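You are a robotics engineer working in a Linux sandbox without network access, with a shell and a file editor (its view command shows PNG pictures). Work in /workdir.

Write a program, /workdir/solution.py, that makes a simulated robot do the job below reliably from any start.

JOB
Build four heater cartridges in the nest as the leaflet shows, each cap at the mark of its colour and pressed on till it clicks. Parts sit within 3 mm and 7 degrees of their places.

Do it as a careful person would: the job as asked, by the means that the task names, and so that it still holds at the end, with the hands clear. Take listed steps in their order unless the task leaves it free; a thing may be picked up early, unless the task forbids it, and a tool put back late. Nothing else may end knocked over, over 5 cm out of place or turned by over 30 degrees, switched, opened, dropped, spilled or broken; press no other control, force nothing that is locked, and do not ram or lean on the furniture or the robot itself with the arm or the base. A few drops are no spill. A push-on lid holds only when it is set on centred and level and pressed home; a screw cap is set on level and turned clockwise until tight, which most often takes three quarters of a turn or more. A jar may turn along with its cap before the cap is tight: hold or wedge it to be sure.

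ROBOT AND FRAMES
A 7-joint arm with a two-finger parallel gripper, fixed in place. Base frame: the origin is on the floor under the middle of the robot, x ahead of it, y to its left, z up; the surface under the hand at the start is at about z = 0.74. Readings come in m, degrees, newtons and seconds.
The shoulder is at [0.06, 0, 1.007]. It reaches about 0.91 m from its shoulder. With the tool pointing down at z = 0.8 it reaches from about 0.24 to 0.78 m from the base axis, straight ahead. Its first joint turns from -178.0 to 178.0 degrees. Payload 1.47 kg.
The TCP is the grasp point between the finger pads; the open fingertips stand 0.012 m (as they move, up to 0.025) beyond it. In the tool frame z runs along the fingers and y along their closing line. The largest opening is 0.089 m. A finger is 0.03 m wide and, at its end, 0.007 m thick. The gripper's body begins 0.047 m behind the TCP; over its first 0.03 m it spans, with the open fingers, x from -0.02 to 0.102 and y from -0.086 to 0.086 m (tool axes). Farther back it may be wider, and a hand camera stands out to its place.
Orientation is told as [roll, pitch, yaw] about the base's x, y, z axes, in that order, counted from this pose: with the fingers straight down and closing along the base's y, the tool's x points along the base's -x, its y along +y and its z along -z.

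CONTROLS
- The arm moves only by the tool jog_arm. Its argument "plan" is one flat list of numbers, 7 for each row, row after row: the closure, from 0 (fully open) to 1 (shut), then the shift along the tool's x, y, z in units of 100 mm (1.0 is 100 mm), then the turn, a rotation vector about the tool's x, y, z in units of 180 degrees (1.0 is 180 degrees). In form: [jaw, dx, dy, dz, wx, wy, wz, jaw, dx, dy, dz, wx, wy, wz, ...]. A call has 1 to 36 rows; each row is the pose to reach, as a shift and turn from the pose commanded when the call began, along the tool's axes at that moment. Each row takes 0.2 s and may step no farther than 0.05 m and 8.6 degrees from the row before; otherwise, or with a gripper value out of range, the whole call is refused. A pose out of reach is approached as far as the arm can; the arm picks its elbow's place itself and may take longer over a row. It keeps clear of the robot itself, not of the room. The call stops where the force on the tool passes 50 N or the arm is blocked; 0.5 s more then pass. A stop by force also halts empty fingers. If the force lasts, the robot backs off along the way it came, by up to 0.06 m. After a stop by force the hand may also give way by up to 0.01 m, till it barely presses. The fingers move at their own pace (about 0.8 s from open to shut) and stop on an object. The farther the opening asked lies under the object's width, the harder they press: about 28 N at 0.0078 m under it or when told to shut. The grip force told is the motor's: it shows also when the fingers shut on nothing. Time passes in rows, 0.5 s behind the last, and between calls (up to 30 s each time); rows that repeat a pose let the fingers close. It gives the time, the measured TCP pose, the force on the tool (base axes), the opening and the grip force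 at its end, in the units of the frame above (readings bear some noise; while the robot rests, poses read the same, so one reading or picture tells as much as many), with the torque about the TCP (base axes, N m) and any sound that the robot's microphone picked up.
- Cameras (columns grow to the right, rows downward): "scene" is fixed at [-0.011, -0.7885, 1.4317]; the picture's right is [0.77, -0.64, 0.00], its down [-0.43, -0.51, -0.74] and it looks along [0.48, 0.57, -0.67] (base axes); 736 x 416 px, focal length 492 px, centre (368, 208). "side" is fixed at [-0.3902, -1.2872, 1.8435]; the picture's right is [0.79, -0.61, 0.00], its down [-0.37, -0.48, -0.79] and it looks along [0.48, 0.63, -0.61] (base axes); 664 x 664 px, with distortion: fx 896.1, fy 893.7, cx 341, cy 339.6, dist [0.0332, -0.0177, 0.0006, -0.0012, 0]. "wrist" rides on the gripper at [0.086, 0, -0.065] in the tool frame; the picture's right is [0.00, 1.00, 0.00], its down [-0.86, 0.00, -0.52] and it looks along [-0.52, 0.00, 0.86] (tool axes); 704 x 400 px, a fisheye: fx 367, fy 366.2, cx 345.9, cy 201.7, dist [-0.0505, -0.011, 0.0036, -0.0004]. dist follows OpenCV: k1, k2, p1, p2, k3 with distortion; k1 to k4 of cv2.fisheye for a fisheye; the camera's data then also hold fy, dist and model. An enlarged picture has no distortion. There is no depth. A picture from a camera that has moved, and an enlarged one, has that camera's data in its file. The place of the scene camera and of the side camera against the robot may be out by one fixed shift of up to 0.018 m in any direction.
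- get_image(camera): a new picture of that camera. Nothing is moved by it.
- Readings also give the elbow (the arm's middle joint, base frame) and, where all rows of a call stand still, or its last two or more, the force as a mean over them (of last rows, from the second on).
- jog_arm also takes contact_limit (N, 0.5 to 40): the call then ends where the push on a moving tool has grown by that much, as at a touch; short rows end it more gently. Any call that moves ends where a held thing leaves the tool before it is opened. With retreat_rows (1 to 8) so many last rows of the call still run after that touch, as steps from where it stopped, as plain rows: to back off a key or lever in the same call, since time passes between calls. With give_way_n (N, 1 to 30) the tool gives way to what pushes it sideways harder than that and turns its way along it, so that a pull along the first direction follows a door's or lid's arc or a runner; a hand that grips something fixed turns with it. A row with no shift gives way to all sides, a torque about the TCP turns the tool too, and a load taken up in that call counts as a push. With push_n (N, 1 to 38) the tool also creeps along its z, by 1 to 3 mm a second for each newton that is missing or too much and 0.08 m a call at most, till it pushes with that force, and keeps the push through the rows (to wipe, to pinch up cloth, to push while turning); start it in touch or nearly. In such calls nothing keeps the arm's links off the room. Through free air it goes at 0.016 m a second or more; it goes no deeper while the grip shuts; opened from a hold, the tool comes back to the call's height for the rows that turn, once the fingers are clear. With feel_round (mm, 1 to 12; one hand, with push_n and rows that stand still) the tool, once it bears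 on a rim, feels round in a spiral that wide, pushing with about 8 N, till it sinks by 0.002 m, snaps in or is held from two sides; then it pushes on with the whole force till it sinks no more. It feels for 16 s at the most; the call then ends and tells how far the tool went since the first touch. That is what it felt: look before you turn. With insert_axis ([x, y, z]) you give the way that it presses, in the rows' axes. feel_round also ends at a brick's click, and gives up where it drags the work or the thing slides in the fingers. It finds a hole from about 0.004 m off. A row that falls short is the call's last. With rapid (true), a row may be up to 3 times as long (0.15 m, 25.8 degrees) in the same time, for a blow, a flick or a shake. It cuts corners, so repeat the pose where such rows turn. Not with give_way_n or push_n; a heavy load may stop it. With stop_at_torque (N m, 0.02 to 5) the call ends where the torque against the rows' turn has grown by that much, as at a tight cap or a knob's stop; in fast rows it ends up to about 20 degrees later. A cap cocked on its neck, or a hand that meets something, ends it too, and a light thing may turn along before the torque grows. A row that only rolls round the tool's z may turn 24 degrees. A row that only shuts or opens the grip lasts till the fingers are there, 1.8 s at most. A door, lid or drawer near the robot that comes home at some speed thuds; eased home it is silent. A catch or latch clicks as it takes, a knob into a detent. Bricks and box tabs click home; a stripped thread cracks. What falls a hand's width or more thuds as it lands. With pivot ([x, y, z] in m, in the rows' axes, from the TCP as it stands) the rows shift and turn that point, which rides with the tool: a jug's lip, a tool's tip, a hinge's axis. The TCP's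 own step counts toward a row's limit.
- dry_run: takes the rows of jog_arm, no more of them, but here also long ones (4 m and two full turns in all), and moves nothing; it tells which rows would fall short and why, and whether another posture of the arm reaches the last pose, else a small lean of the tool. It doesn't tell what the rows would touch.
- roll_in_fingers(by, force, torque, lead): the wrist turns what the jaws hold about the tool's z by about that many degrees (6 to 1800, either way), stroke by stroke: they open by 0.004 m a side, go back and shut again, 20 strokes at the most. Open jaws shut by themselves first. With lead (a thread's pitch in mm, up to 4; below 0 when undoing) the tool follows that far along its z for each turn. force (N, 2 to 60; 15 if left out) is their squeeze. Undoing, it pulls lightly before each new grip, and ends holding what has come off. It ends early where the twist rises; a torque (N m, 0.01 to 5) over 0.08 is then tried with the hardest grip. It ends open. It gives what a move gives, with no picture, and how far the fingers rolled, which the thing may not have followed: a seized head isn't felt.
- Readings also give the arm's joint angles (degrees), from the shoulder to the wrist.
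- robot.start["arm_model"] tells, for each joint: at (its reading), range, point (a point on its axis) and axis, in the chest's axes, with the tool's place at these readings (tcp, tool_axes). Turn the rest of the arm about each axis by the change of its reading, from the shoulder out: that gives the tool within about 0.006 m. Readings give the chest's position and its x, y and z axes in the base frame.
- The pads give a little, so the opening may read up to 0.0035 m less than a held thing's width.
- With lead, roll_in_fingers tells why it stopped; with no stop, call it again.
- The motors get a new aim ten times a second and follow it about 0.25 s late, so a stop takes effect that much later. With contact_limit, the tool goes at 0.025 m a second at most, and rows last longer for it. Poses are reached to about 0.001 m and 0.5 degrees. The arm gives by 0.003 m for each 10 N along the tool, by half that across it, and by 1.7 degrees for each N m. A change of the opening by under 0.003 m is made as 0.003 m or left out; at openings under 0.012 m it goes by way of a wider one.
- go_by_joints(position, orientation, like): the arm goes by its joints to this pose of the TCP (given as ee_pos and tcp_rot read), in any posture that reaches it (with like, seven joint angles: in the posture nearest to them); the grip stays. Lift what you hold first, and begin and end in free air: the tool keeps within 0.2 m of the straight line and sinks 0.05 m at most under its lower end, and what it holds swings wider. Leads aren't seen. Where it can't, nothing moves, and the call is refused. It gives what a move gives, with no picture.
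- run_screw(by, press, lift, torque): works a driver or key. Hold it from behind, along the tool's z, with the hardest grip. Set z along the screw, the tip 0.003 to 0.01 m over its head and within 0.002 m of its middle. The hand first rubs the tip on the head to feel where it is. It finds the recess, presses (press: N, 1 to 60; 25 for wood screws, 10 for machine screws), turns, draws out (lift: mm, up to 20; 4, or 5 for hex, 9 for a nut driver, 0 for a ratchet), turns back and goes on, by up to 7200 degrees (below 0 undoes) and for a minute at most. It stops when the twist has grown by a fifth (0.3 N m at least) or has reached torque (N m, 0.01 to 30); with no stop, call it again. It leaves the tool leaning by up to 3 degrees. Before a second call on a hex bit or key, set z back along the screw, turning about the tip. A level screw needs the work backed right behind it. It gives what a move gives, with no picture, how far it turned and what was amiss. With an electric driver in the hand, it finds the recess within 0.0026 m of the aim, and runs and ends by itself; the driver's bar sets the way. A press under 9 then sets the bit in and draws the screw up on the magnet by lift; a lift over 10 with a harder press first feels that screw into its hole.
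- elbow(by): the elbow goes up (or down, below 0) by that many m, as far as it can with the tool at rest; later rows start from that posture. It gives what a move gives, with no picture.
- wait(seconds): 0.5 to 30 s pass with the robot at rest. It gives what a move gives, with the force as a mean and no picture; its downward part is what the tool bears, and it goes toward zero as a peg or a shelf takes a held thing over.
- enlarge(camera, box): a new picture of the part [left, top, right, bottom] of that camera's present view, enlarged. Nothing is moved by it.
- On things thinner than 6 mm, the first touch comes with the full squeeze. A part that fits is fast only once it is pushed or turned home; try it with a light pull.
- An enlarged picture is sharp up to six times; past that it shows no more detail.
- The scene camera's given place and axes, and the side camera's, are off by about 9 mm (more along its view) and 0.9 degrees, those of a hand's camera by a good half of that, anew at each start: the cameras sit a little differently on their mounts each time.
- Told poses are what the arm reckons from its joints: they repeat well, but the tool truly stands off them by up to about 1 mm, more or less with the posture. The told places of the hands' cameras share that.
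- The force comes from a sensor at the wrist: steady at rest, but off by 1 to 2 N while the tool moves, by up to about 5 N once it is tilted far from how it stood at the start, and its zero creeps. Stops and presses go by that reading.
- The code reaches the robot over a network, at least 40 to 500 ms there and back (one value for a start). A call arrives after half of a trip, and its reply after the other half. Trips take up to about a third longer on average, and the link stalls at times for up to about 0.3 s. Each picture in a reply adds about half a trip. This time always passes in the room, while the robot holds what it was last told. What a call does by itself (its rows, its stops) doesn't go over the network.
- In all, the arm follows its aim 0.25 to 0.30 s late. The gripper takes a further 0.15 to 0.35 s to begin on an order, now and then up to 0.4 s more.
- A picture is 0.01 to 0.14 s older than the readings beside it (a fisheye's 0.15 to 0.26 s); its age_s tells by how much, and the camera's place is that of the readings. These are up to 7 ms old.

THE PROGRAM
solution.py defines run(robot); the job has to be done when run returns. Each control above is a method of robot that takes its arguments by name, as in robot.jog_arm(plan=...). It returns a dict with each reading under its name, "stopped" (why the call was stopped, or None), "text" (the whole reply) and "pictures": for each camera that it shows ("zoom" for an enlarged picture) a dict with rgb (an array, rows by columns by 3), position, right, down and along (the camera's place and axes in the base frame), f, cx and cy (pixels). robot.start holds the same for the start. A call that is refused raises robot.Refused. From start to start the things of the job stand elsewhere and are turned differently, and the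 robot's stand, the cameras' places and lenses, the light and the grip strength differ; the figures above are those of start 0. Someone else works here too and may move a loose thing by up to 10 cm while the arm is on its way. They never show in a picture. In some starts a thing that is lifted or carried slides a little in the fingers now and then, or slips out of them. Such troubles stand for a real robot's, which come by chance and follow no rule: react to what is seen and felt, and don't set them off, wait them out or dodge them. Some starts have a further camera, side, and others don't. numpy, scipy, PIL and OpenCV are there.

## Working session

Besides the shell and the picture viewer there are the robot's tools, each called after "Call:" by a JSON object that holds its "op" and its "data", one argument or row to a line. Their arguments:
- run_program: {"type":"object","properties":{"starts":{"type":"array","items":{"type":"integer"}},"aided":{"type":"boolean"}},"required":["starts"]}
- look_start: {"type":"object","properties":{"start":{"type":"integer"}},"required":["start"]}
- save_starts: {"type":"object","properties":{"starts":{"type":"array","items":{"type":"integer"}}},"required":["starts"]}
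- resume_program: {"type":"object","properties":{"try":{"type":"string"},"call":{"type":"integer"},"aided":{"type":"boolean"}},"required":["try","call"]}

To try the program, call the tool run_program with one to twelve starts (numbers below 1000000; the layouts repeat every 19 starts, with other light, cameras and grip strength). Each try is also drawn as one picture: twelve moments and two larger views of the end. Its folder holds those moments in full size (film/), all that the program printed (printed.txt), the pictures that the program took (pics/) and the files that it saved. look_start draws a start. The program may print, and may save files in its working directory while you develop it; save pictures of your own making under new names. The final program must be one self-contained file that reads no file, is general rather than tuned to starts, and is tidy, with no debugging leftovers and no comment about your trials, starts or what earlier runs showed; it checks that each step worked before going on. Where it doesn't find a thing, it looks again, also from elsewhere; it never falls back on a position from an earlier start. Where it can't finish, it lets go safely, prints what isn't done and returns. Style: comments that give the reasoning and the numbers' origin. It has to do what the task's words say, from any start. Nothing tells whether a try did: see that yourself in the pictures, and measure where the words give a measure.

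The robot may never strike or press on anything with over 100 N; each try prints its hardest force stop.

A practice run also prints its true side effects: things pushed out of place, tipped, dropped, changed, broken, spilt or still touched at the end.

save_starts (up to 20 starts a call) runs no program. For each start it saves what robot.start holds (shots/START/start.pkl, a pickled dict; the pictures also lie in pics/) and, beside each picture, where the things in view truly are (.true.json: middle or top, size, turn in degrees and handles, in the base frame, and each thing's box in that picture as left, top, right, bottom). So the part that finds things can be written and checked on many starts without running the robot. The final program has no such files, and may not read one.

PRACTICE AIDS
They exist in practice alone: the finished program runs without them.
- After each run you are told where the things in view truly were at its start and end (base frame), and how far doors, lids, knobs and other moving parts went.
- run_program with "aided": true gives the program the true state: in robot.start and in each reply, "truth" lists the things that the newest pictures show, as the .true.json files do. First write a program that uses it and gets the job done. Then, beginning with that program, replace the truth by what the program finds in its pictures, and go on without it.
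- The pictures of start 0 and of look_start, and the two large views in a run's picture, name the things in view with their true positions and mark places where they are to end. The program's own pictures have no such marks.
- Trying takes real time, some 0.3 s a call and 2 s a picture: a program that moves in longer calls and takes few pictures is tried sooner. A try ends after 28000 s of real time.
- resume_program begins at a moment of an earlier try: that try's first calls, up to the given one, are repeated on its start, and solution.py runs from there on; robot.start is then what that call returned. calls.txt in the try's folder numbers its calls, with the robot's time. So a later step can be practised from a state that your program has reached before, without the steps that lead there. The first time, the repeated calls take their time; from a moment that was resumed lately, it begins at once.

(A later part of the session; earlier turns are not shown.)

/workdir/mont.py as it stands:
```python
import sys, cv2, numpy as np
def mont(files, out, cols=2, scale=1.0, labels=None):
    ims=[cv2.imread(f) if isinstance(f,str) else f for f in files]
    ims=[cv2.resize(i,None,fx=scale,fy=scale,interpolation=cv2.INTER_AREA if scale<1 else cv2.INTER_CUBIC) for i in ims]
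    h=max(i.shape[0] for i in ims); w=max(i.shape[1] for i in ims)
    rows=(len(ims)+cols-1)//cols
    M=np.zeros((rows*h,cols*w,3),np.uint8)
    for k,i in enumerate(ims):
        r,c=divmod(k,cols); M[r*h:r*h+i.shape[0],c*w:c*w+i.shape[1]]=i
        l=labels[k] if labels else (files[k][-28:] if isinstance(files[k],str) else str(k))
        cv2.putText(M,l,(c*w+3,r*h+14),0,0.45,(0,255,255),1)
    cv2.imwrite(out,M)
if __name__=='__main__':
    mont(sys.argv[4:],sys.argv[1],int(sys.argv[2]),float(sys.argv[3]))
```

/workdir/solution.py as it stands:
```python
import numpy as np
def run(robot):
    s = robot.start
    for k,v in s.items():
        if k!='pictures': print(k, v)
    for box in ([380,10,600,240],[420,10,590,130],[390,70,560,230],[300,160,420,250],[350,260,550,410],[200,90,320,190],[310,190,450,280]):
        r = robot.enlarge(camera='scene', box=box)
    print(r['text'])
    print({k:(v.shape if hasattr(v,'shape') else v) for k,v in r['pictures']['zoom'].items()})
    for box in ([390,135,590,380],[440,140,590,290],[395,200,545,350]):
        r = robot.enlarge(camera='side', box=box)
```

View /tmp/a.png

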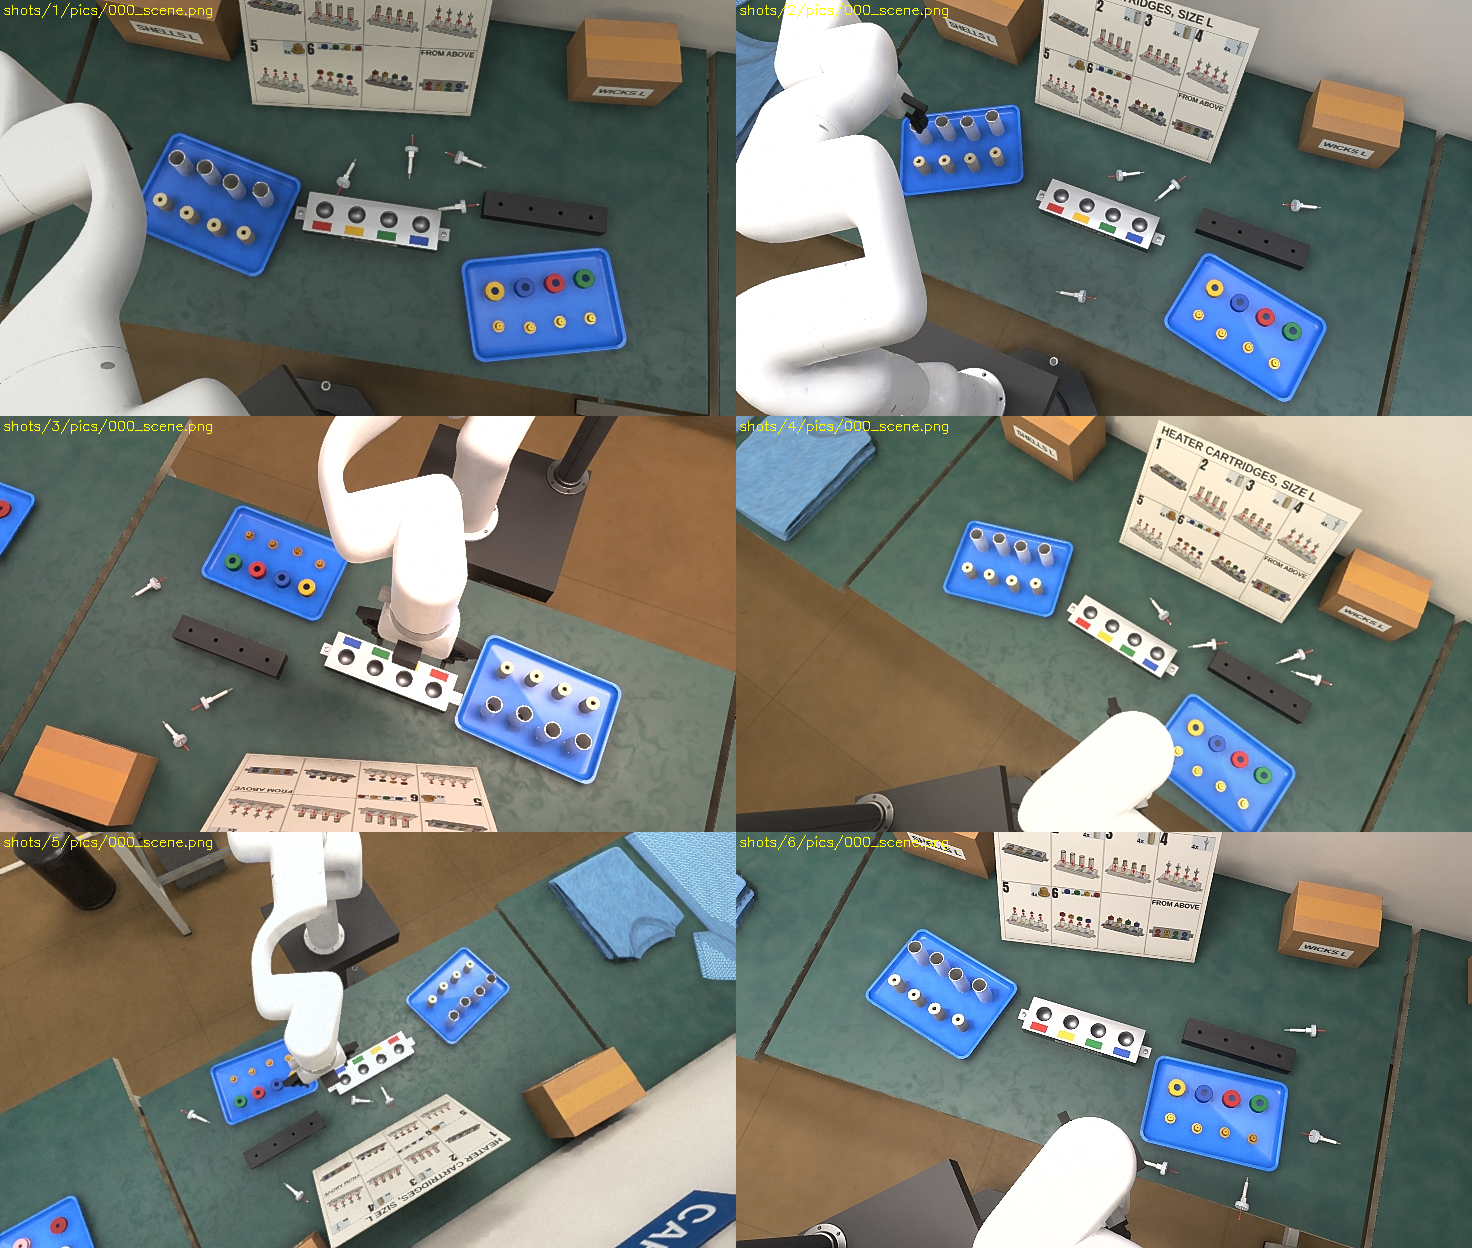

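View /tmp/b.png

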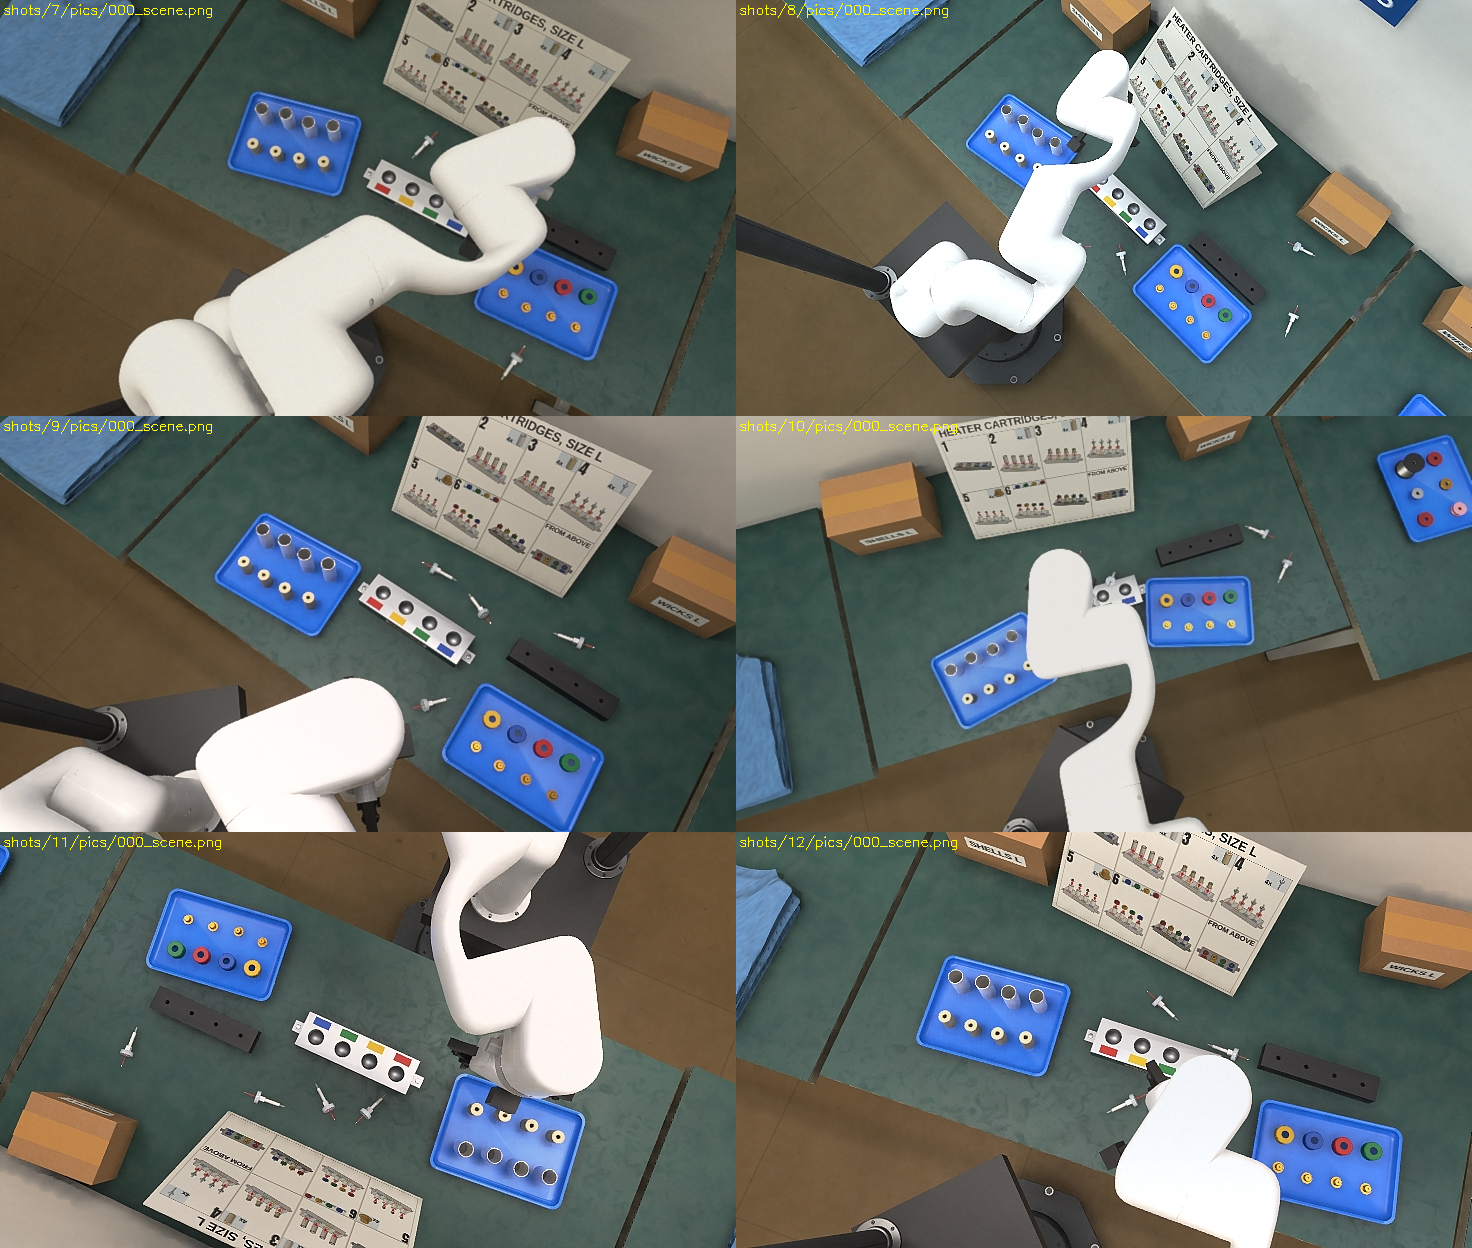

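View /tmp/c.png

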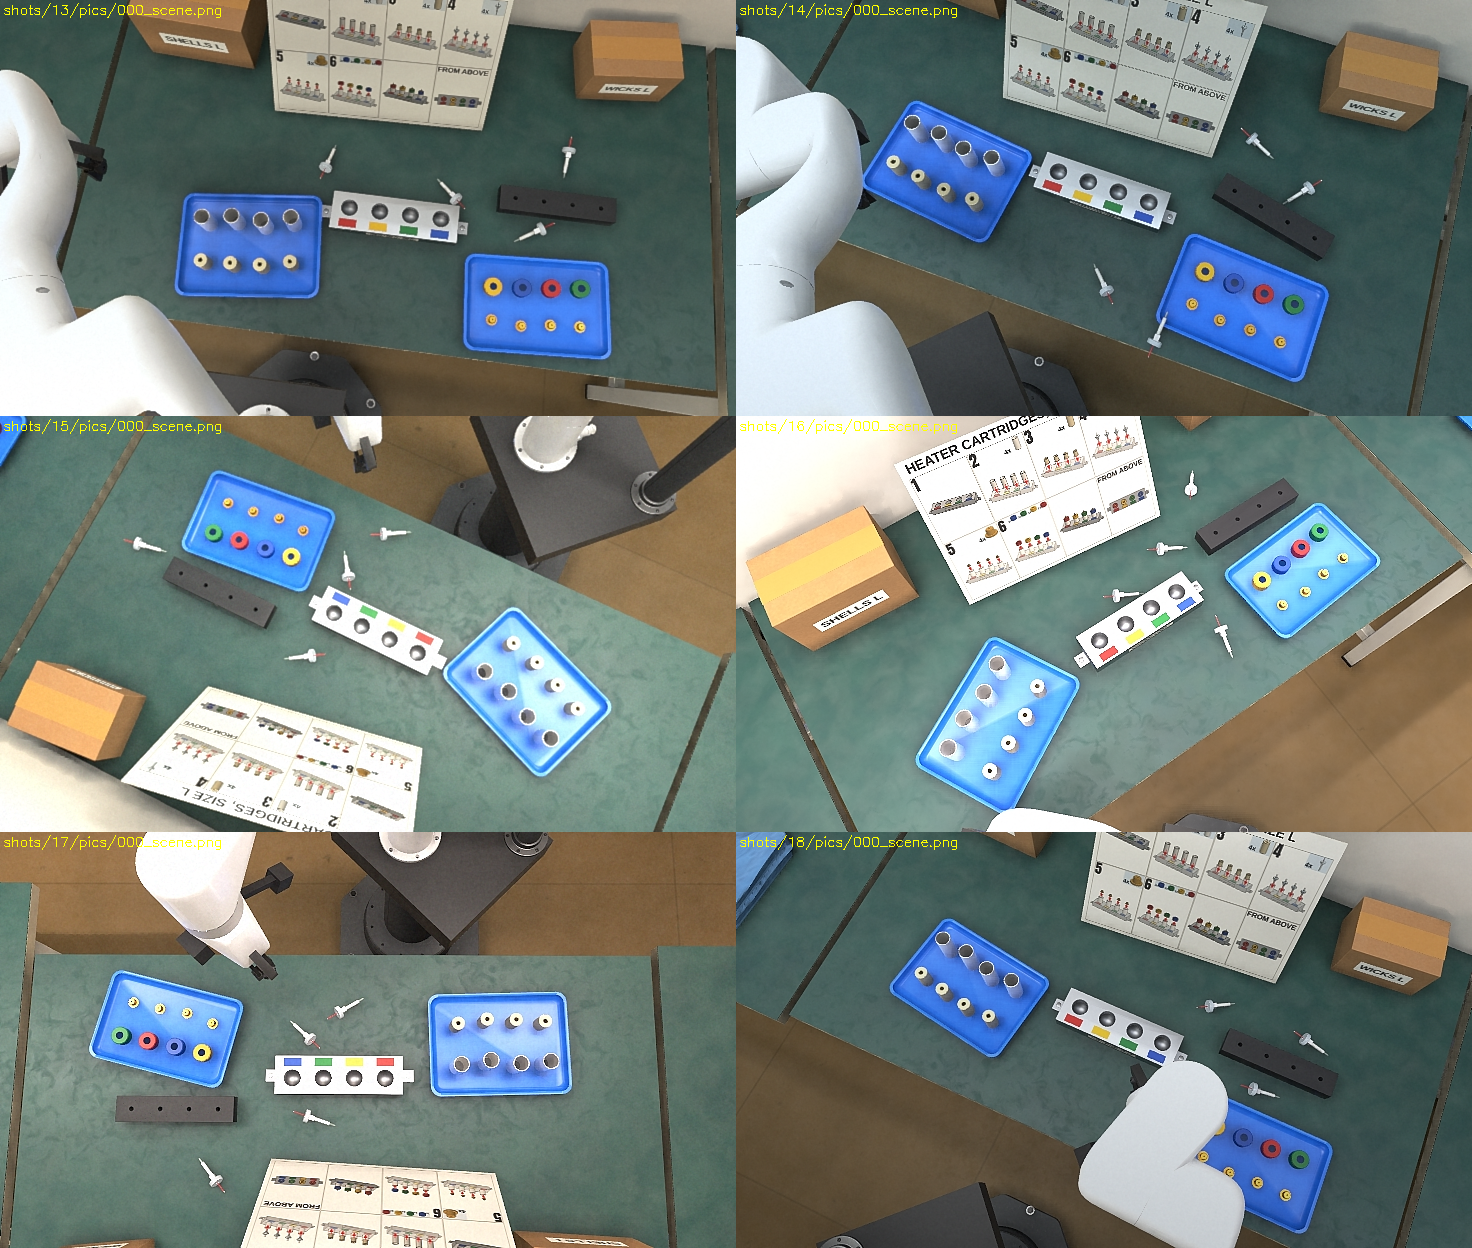

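```bash
mkdir -p /workdir/dev; cd /workdir; cat > dev/base0.py <<'EOF'
import numpy as np, cv2, pickle
from scipy.spatial.transform import Rotation as Rot
R0=np.diag([-1.,1.,-1.])
def rpy2R(r): return Rot.from_euler('xyz',r,degrees=True).as_matrix()@R0
def R2rpy(R): return Rot.from_matrix(R@R0.T).as_euler('xyz',degrees=True)
def rot(axis,deg):
    a=np.array(axis,float); return Rot.from_rotvec(a/np.linalg.norm(a)*np.radians(deg)).as_matrix()
def down(yaw,lean=0): return rot([0,0,1],yaw)@rot([0,1,0],-lean)@R0
class Arm:
    def __init__(s,robot):
        s.r=robot; s.jaw=0.; s.take(robot.start); s.cp=s.p.copy(); s.cR=s.R.copy(); s.shots=[]
    def take(s,r):
        s.last=r
        if 'ee_pos' in r:
            s.p=np.array(r['ee_pos']); s.R=rpy2R(r['tcp_rot']); s.f=np.array(r['force']); s.gap=r['finger_gap']
        return r
    def go(s,p,R=None,jaw=None,step=0.04,hold=1,**kw):
        p=np.array(p,float); R=s.cR if R is None else R
        if jaw is not None: s.jaw=jaw
        d=s.cR.T@(p-s.cp); w=Rot.from_matrix(s.cR.T@R).as_rotvec()
        n=int(max(1,np.ceil(np.linalg.norm(d)/step),np.ceil(np.degrees(np.linalg.norm(w))/8)))
        if n+hold>36:
            s.go(s.cp+(p-s.cp)/2,s.cR@Rot.from_rotvec(w/2).as_matrix(),step=step,hold=0,**kw); return s.go(p,R,step=step,hold=hold,**kw)
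        plan=[]
        for k in list(range(1,n+1))+[n]*hold: plan+=[s.jaw,*(d*k/n*10),*(w*k/n/np.pi)]
        r=s.take(s.r.jog_arm(plan=[float(x) for x in plan],**kw))
        s.cp=p; s.cR=R
        if r['stopped']: s.cp=s.p.copy(); s.cR=s.R.copy()
        print('go t',r['t'],'err mm',np.round((s.p-p)*1e3,1),'deg',np.round(np.degrees(Rot.from_matrix(s.R@R.T).as_rotvec()),2),'f',s.f,'gap',s.gap,r['grasp_force'],r['stopped'],list(r.get('pictures',{})))
        return r
    def pic(s,cam='wrist',box=None,tag=''):
        r=s.r.get_image(camera=cam) if box is None else s.r.enlarge(camera=cam,box=box)
        P=r['pictures'][cam if box is None else 'zoom']
        s.shots.append(dict(P,tag=tag,p=s.p.copy(),R=s.R.copy(),cam=cam,box=box))
        return P
    def save(s): pickle.dump(s.shots,open('shots.pkl','wb'))
EOF
cat > dev/e1.py <<'EOF'
def run(robot):
    a=Arm(robot)
    r=a.go([0.50,-0.13,0.95],down(0,20)); print(r['text'])
    a.pic(); 
    r=robot.get_image(camera='wrist'); print(r['text']); print(r.keys())
    for b in ([150,130,350,250],[330,130,530,250],[150,230,350,350],[330,230,530,350]):
        a.pic(box=b)
    print(robot.dry_run(plan=[0,-5,0,0,0,0,0])['text'])
    r=a.go([0.48,-0.13,0.86],down(0,0))
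    a.pic()
    for j in (0.2,0.4,0.5,0.6,0.7,0.8,0.9,1.0):
        a.go(a.cp,jaw=j,hold=3)
        a.pic()
    a.save()
EOF
cat dev/base0.py dev/e1.py > solution.py
```

```text
(no output)
```

Call:
{"op": "run_program", "data": {
  "starts": [0]
}}

```text
start 0: the program ran to its end; ended at 25 s after 26 calls; force stops 0; side effects: none; picture: runs/003_start0/film.png
truly, at the start (base frame, m): large shell middle [0.473, 0.223, 0.775], turned -97.0 degrees; large wick middle [0.397, 0.232, 0.766], turned -97.0 degrees; large unit middle [0.435, -0.156, 0.75], turned -172.0 degrees; brass contact middle [0.359, -0.436, 0.75], turned -90.0 degrees; large shell middle [0.47, 0.169, 0.775], turned -97.0 degrees; large wick middle [0.387, 0.179, 0.766], turned -97.0 degrees; large unit middle [0.375, -0.304, 0.75], turned -101.0 degrees; brass contact middle [0.351, -0.49, 0.75], turned -90.0 degrees; large shell middle [0.456, 0.116, 0.775], turned -97.0 degrees; large wick middle [0.378, 0.126, 0.766], turned -97.0 degrees; large unit middle [0.408, -0.235, 0.75], turned 43.0 degrees; brass contact middle [0.355, -0.544, 0.75], turned -90.0 degrees; large shell middle [0.455, 0.062, 0.775], turned -97.0 degrees; large wick middle [0.378, 0.072, 0.766], turned -97.0 degrees; large unit middle [0.561, -0.306, 0.75], turned 179.0 degrees; brass contact middle [0.356, -0.598, 0.75], turned -90.0 degrees
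truly, at the end (base frame, m): large shell middle [0.473, 0.223, 0.775], turned -97.0 degrees; large wick middle [0.397, 0.232, 0.766], turned -97.0 degrees; large unit middle [0.435, -0.156, 0.75], turned -172.0 degrees; brass contact middle [0.359, -0.436, 0.75], turned -90.0 degrees; large shell middle [0.47, 0.169, 0.775], turned -97.0 degrees; large wick middle [0.387, 0.179, 0.766], turned -97.0 degrees; large unit middle [0.375, -0.304, 0.75], turned -101.0 degrees; brass contact middle [0.351, -0.49, 0.75], turned -90.0 degrees; large shell middle [0.456, 0.116, 0.775], turned -97.0 degrees; large wick middle [0.378, 0.126, 0.766], turned -97.0 degrees; large unit middle [0.408, -0.235, 0.75], turned 43.0 degrees; brass contact middle [0.355, -0.544, 0.75], turned -90.0 degrees; large shell middle [0.455, 0.062, 0.775], turned -97.0 degrees; large wick middle [0.378, 0.072, 0.766], turned -97.0 degrees; large unit middle [0.561, -0.306, 0.75], turned 179.0 degrees; brass contact middle [0.356, -0.598, 0.75], turned -90.0 degrees
go t 1.9 err mm [-0.1 -0.3 -0.1] deg [-0.09 -0.1   0.17] f [-0.7  0.1 -0.2] gap 0.0889 0.2 None []
t: 1.9
ee_pos: [0.4999, -0.1303, 0.9499]
tcp_rot: [-0.1, -20.1, 0.2]
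force: [-0.7, 0.1, -0.2]
moment: [-0.02, -0.1, 0.0]
finger_gap: 0.0889
grasp_force: 0.2
joint angles: [67.8, -62.0, -71.2, 134.4, -66.6, 64.7, -152.8]
elbow: [0.011, -0.2511, 1.1591]
joints allow a turn about the tool's z of: [360.0, -20.0]
chest position: [-0.0002, -0.0002, 1.007]
chest axes: [[1.0, -0.0001, 0.0], [0.0001, 1.0, 0.0], [0.0, 0.0, 1.0]]
taken
dict_keys(['stopped', 'text', 'taken', 'pictures'])
would fall short: row 1 (row 1: joint 7 at its end (1 is at the shoulder); short by 0.188 m and 0.0 degrees; no clear posture reaches the last pose from here)
go t 5.8 err mm [-0.1  0.  -0.2] deg [0.2 0.1 0.1] f [-0.3  0.3  0.2] gap 0.0889 0.0 None []
go t 8.1 err mm [0.  0.2 0.1] deg [-0.2  0.3  0.1] f [-0.3  0.1  0.1] gap 0.0707 0.0 None []
go t 10.6 err mm [0.  0.2 0.1] deg [-0.2  0.3  0.1] f [-0.3  0.2 -0.1] gap 0.0528 0.0 None []
go t 13.0 err mm [0.  0.2 0.1] deg [-0.2  0.3  0.1] f [-0.3  0.  -0.1] gap 0.0441 0.1 None []
go t 15.3 err mm [0.  0.2 0.1] deg [-0.2  0.3  0.1] f [-0.3  0.1 -0.2] gap 0.0361 0.2 None []
go t 17.6 err mm [0.  0.2 0.1] deg [-0.2  0.3  0.1] f [-0.3  0.1 -0.1] gap 0.027 0.0 None []
go t 19.9 err mm [0.  0.2 0.1] deg [-0.1  0.3  0.1] f [-0.2  0.1 -0.1] gap 0.0179 0.0 None []
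go t 22.1 err mm [0.  0.2 0.1] deg [-0.1  0.3  0.1] f [-0.2  0.1 -0.1] gap 0.008 0.1 None []
go t 24.4 err mm [0.  0.2 0.1] deg [-0.1  0.3  0.1] f [-0.4  0.1 -0.1] gap 0.0 22.0 None []
```

```bash
cd /workdir; ls runs/003_start0 runs/003_start0/pics | head -60 | tr '\n' ' '; python3 mont.py /tmp/a.png 2 1 runs/003_start0/pics/00{1,3,4,5,6,7}_*.png
```

```text
runs/003_start0: calls.txt film film.png pics printed.txt shots.pkl solution.py  runs/003_start0/pics: 000_scene.json 000_scene.png 000_side.json 000_side.png 000_wrist.json 000_wrist.png 002_wrist.json 002_wrist.png 003_wrist.json 003_wrist.png 004_zoom.json 004_zoom.png 005_zoom.json 005_zoom.png 006_zoom.json 006_zoom.png 007_zoom.json 007_zoom.png 011_wrist.json 011_wrist.png 013_wrist.json 013_wrist.png 015_wrist.json 015_wrist.png 018_wrist.json 018_wrist.png 020_wrist.json 020_wrist.png 023_wrist.json 023_wrist.png 025_wrist.json 025_wrist.png 027_wrist.json 027_wrist.png 030_wrist.json 030_wrist.png [ WARN:0@0.008] global loadsave.cpp:275 findDecoder imread_('runs/003_start0/pics/001_*.png'): can't open/read file: check file path/integrity
Traceback (most recent call last):
  File "/workdir/mont.py", line 14, in <module>
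    mont(sys.argv[4:],sys.argv[1],int(sys.argv[2]),float(sys.argv[3]))
    ~~~~^^^^^^^^^^^^^^^^^^^^^^^^^^^^^^^^^^^^^^^^^^^^^^^^^^^^^^^^^^^^^^
  File "/workdir/mont.py", line 4, in mont
    ims=[cv2.resize(i,None,fx=scale,fy=scale,interpolation=cv2.INTER_AREA if scale<1 else cv2.INTER_CUBIC) for i in ims]
         ~~~~~~~~~~^^^^^^^^^^^^^^^^^^^^^^^^^^^^^^^^^^^^^^^^^^^^^^^^^^^^^^^^^^^^^^^^^^^^^^^^^^^^^^^^^^^^^^^
cv2.error: OpenCV(4.12.0) /io/opencv/modules/imgproc/src/resize.cpp:4208: error: (-215:Assertion failed) !ssize.empty() in function 'resize'
```

View /tmp/a.png

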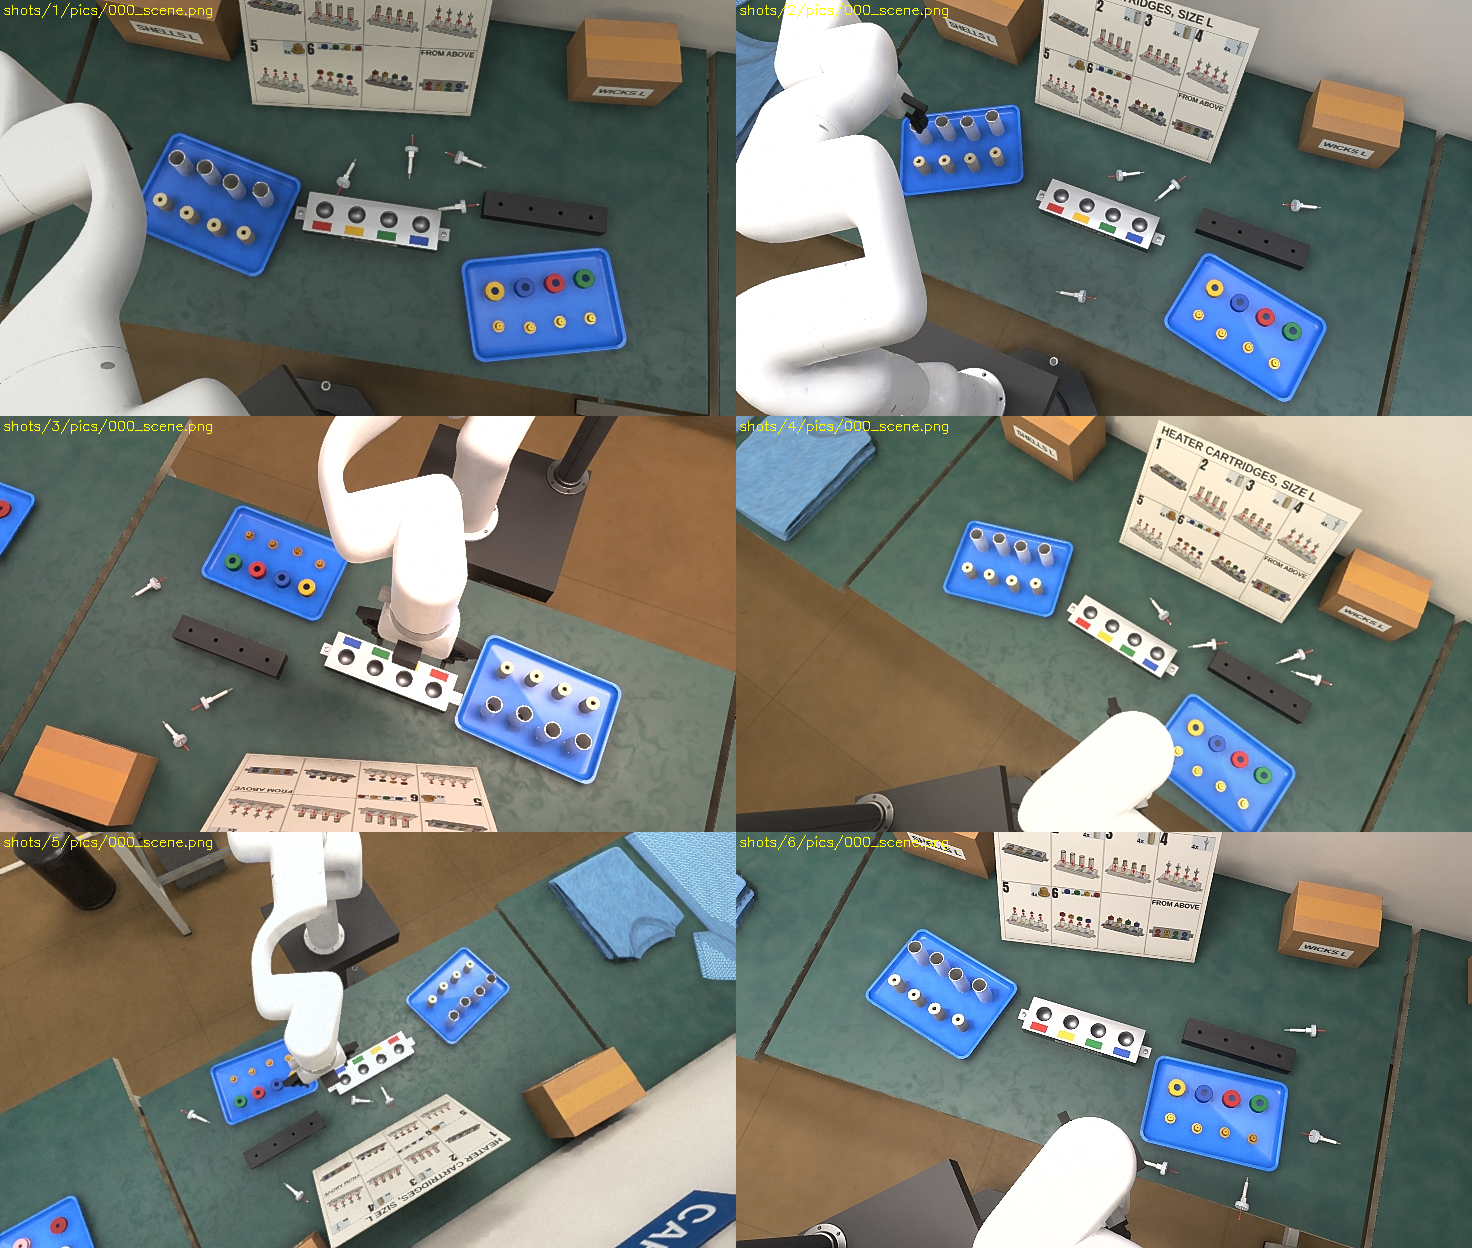

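```bash
cd /workdir; rm /tmp/a.png; P=runs/003_start0/pics; python3 - <<'EOF'
import cv2
from mont import mont
P='runs/003_start0/pics/'
ims=[cv2.rotate(cv2.imread(P+f),cv2.ROTATE_180) for f in ['005_zoom.png','004_zoom.png','007_zoom.png','006_zoom.png']]+[cv2.imread(P+f) for f in ['011_wrist.png','023_wrist.png']]
mont(ims,'/tmp/a.png',2,1)
EOF
cat $P/004_zoom.json $P/002_wrist.json
```

```text
{"position": [0.3959, -0.1307, 0.9812], "right": [-0.0057, 1.0, -0.003], "down": [0.6249, 0.0059, 0.7808], "along": [0.7808, 0.0026, -0.6249], "f": 1126.3, "cx": 691.3, "cy": 394.1, "age_s": 0.197}{"position": [0.3959, -0.1308, 0.9811], "right": [-0.0058, 1.0, -0.0027], "down": [0.6246, 0.0057, 0.781], "along": [0.781, 0.0028, -0.6246], "f": 367.0, "cx": 345.9, "cy": 201.7, "fy": 366.2, "dist": [-0.0505, -0.011, 0.0036, -0.0004], "model": "fisheye", "age_s": 0.195}
```

View /tmp/a.png

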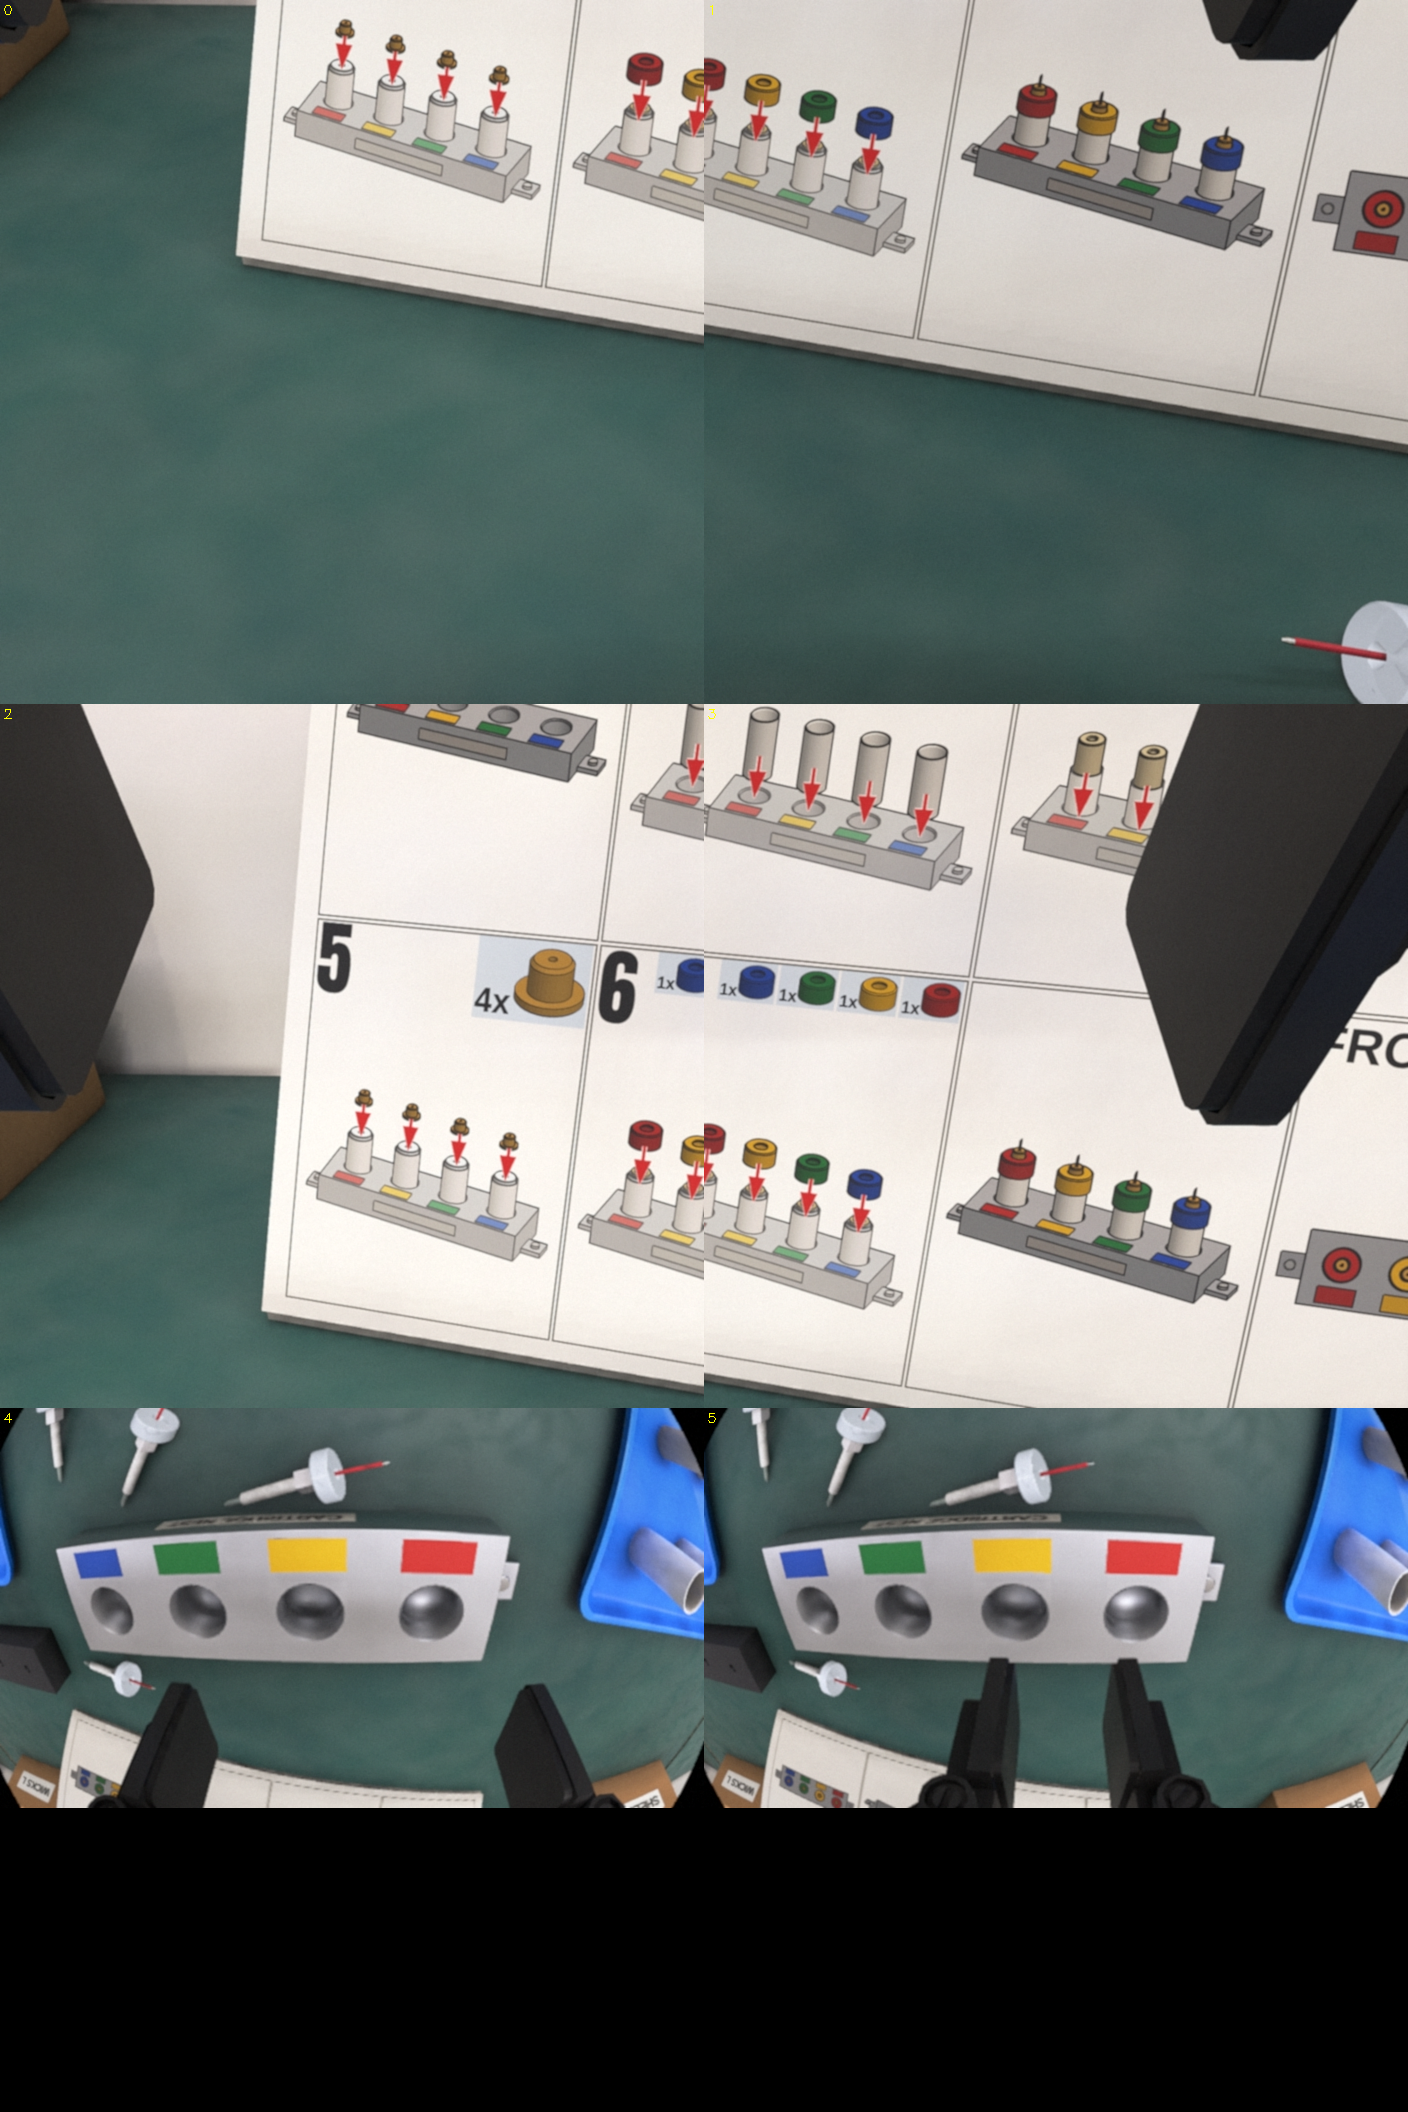

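```bash
cd /workdir; cat >> dev/base0.py <<'EOF'
def proj(P,X):
    X=np.atleast_2d(X); A=np.array([P['right'],P['down'],P['along']]); c=(X-np.array(P['position']))@A.T
    if P.get('model')=='fisheye':
        r=np.hypot(c[:,0],c[:,1])+1e-12; th=np.arctan2(r,c[:,2]); k=P['dist']
        td=th*(1+k[0]*th**2+k[1]*th**4+k[2]*th**6+k[3]*th**8)
        return np.c_[P['cx']+P['f']*td*c[:,0]/r,P['cy']+P['fy']*td*c[:,1]/r]
    return np.c_[P['cx']+P['f']*c[:,0]/c[:,2],P['cy']+P['f']*c[:,1]/c[:,2]]
CAMP=np.array([0.087,0,-0.065]); CAMA=np.array([[0,1,0],[-0.8557,0,-0.5176],[-0.5176,0,0.8557]])
def zoom_at(a,X,half,tag=''):
    P=dict(a.r.start['pictures']['wrist']); A=CAMA@a.R.T
    P.update(position=a.p+a.R@CAMP,right=A[0],down=A[1],along=A[2])
    u=proj(P,X)[0]; h=half/np.linalg.norm(np.array(X)-P['position'])*P['f']
    return a.pic(box=[float(u[0]-h),float(u[1]-h),float(u[0]+h),float(u[1]+h)],tag=tag)
def aim(X,R,dist,off=0):
    "tcp position that puts X on the camera's axis (off: degrees below it)"
    d=np.cos(np.radians(off))*CAMA[2]+np.sin(np.radians(off))*CAMA[1]
    return np.array(X)-R@(CAMP+dist*d)
EOF
python3 - <<'EOF'
exec(open('dev/base0.py').read())
S=pickle.load(open('runs/003_start0/shots.pkl','rb'))
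P=S[5]; print(P['tag'],P['p'],P['box'])
print([ (s['R'].T@(np.array(s['position'])-s['p'])).round(4) for s in S[:7]])
from scipy.optimize import least_squares
for uv in [(111,202),(198,203),(310,204),(431,204),(438,149)]:
    print(least_squares(lambda x: proj(P,[x[0],x[1],0.77])[0]-uv,[0.48,-0.13]).x)
import json
for s in (0,1,2):
  d=pickle.load(open(f'shots/{s}/start.pkl','rb')); P=d['pictures']['wrist']; R=rpy2R(d['tcp_rot'])
  print({k:v for k,v in P.items() if k!='rgb'}); print(R.T@(np.array(P['position'])-d['ee_pos']), (np.array([P['right'],P['down'],P['along']])@R).round(3))
EOF
```

```text
 [ 0.4799 -0.13    0.8598] None
[array([ 0.0869, -0.0003, -0.065 ]), array([ 0.0869, -0.0002, -0.0651]), array([ 0.0869, -0.0002, -0.0651]), array([ 0.0869, -0.0002, -0.0652]), array([ 0.0869, -0.0002, -0.0652]), array([ 0.0871, -0.0004, -0.0649]), array([ 0.087 , -0.0005, -0.0649])]
[ 0.48705819 -0.26885931]
[ 0.48757529 -0.20797778]
[ 0.48803374 -0.14781552]
[ 0.48798071 -0.08688495]
[ 0.45770494 -0.08694365]
{'position': array([0.3736, 0.0414, 1.0672]), 'right': array([-4.0e-04,  1.0e+00, -1.5e-03]), 'down': array([0.8557, 0.0012, 0.5176]), 'along': array([ 0.5176, -0.001 , -0.8557]), 'f': 367.0, 'cx': 345.9, 'cy': 201.7, 'fy': 366.2, 'dist': array([-0.0505, -0.011 ,  0.0036, -0.0004]), 'model': 'fisheye', 'age_s': 0.192}
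[ 0.08689952 -0.00035167 -0.0651    ] [[ 0.002  1.     0.002]
 [-0.856  0.003 -0.518]
 [-0.518 -0.     0.856]]
{'position': array([0.0658, 0.4923, 1.1351]), 'right': array([-9.e-04,  1.e+00, -3.e-04]), 'down': array([8.56e-01, 8.00e-04, 5.17e-01]), 'along': array([ 5.17e-01,  2.00e-04, -8.56e-01]), 'f': 367.0, 'cx': 345.9, 'cy': 201.7, 'fy': 366.2, 'dist': array([-0.0505, -0.011 ,  0.0036, -0.0004]), 'model': 'fisheye', 'age_s': 0.22}
[ 0.0859  0.0006 -0.0646] [[ 0.001  1.     0.   ]
 [-0.856  0.001 -0.517]
 [-0.517  0.     0.856]]
{'position': array([0.3689, 0.2814, 1.051 ]), 'right': array([-2.e-04,  1.e+00, -5.e-04]), 'down': array([8.553e-01, 5.000e-04, 5.181e-01]), 'along': array([ 5.181e-01, -4.000e-04, -8.553e-01]), 'f': 367.0, 'cx': 345.9, 'cy': 201.7, 'fy': 366.2, 'dist': array([-0.0505, -0.011 ,  0.0036, -0.0004]), 'model': 'fisheye', 'age_s': 0.2}
[ 0.08558677  0.00031336 -0.06494903] [[ 0.     1.     0.002]
 [-0.856  0.001 -0.517]
 [-0.517 -0.002  0.856]]
```

Call:
{"op": "save_starts", "data": {
  "starts": [19,20,21,22,23,24,25,26,27,28,29,30,31,32,33,34,35,36,37]
}}

```text
shots/19: start.pkl, pics/000_scene.true.json, pics/000_wrist.true.json, pics/000_side.true.json
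shots/20: start.pkl, pics/000_scene.true.json, pics/000_wrist.true.json, pics/000_side.true.json
shots/21: start.pkl, pics/000_scene.true.json, pics/000_wrist.true.json, pics/000_side.true.json
shots/22: start.pkl, pics/000_scene.true.json, pics/000_wrist.true.json, pics/000_side.true.json
shots/23: start.pkl, pics/000_scene.true.json, pics/000_wrist.true.json, pics/000_side.true.json
shots/24: start.pkl, pics/000_scene.true.json, pics/000_wrist.true.json, pics/000_side.true.json
shots/25: start.pkl, pics/000_scene.true.json, pics/000_wrist.true.json, pics/000_side.true.json
shots/26: start.pkl, pics/000_scene.true.json, pics/000_wrist.true.json, pics/000_side.true.json
shots/27: start.pkl, pics/000_scene.true.json, pics/000_wrist.true.json, pics/000_side.true.json
shots/28: start.pkl, pics/000_scene.true.json, pics/000_wrist.true.json, pics/000_side.true.json
shots/29: start.pkl, pics/000_scene.true.json, pics/000_wrist.true.json, pics/000_side.true.json
shots/30: start.pkl, pics/000_scene.true.json, pics/000_wrist.true.json, pics/000_side.true.json
shots/31: start.pkl, pics/000_scene.true.json, pics/000_wrist.true.json, pics/000_side.true.json
shots/32: start.pkl, pics/000_scene.true.json, pics/000_wrist.true.json, pics/000_side.true.json
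shots/33: start.pkl, pics/000_scene.true.json, pics/000_wrist.true.json, pics/000_side.true.json
shots/34: start.pkl, pics/000_scene.true.json, pics/000_wrist.true.json, pics/000_side.true.json
shots/35: start.pkl, pics/000_scene.true.json, pics/000_wrist.true.json, pics/000_side.true.json
shots/36: start.pkl, pics/000_scene.true.json, pics/000_wrist.true.json, pics/000_side.true.json
shots/37: start.pkl, pics/000_scene.true.json, pics/000_wrist.true.json, pics/000_side.true.json
```

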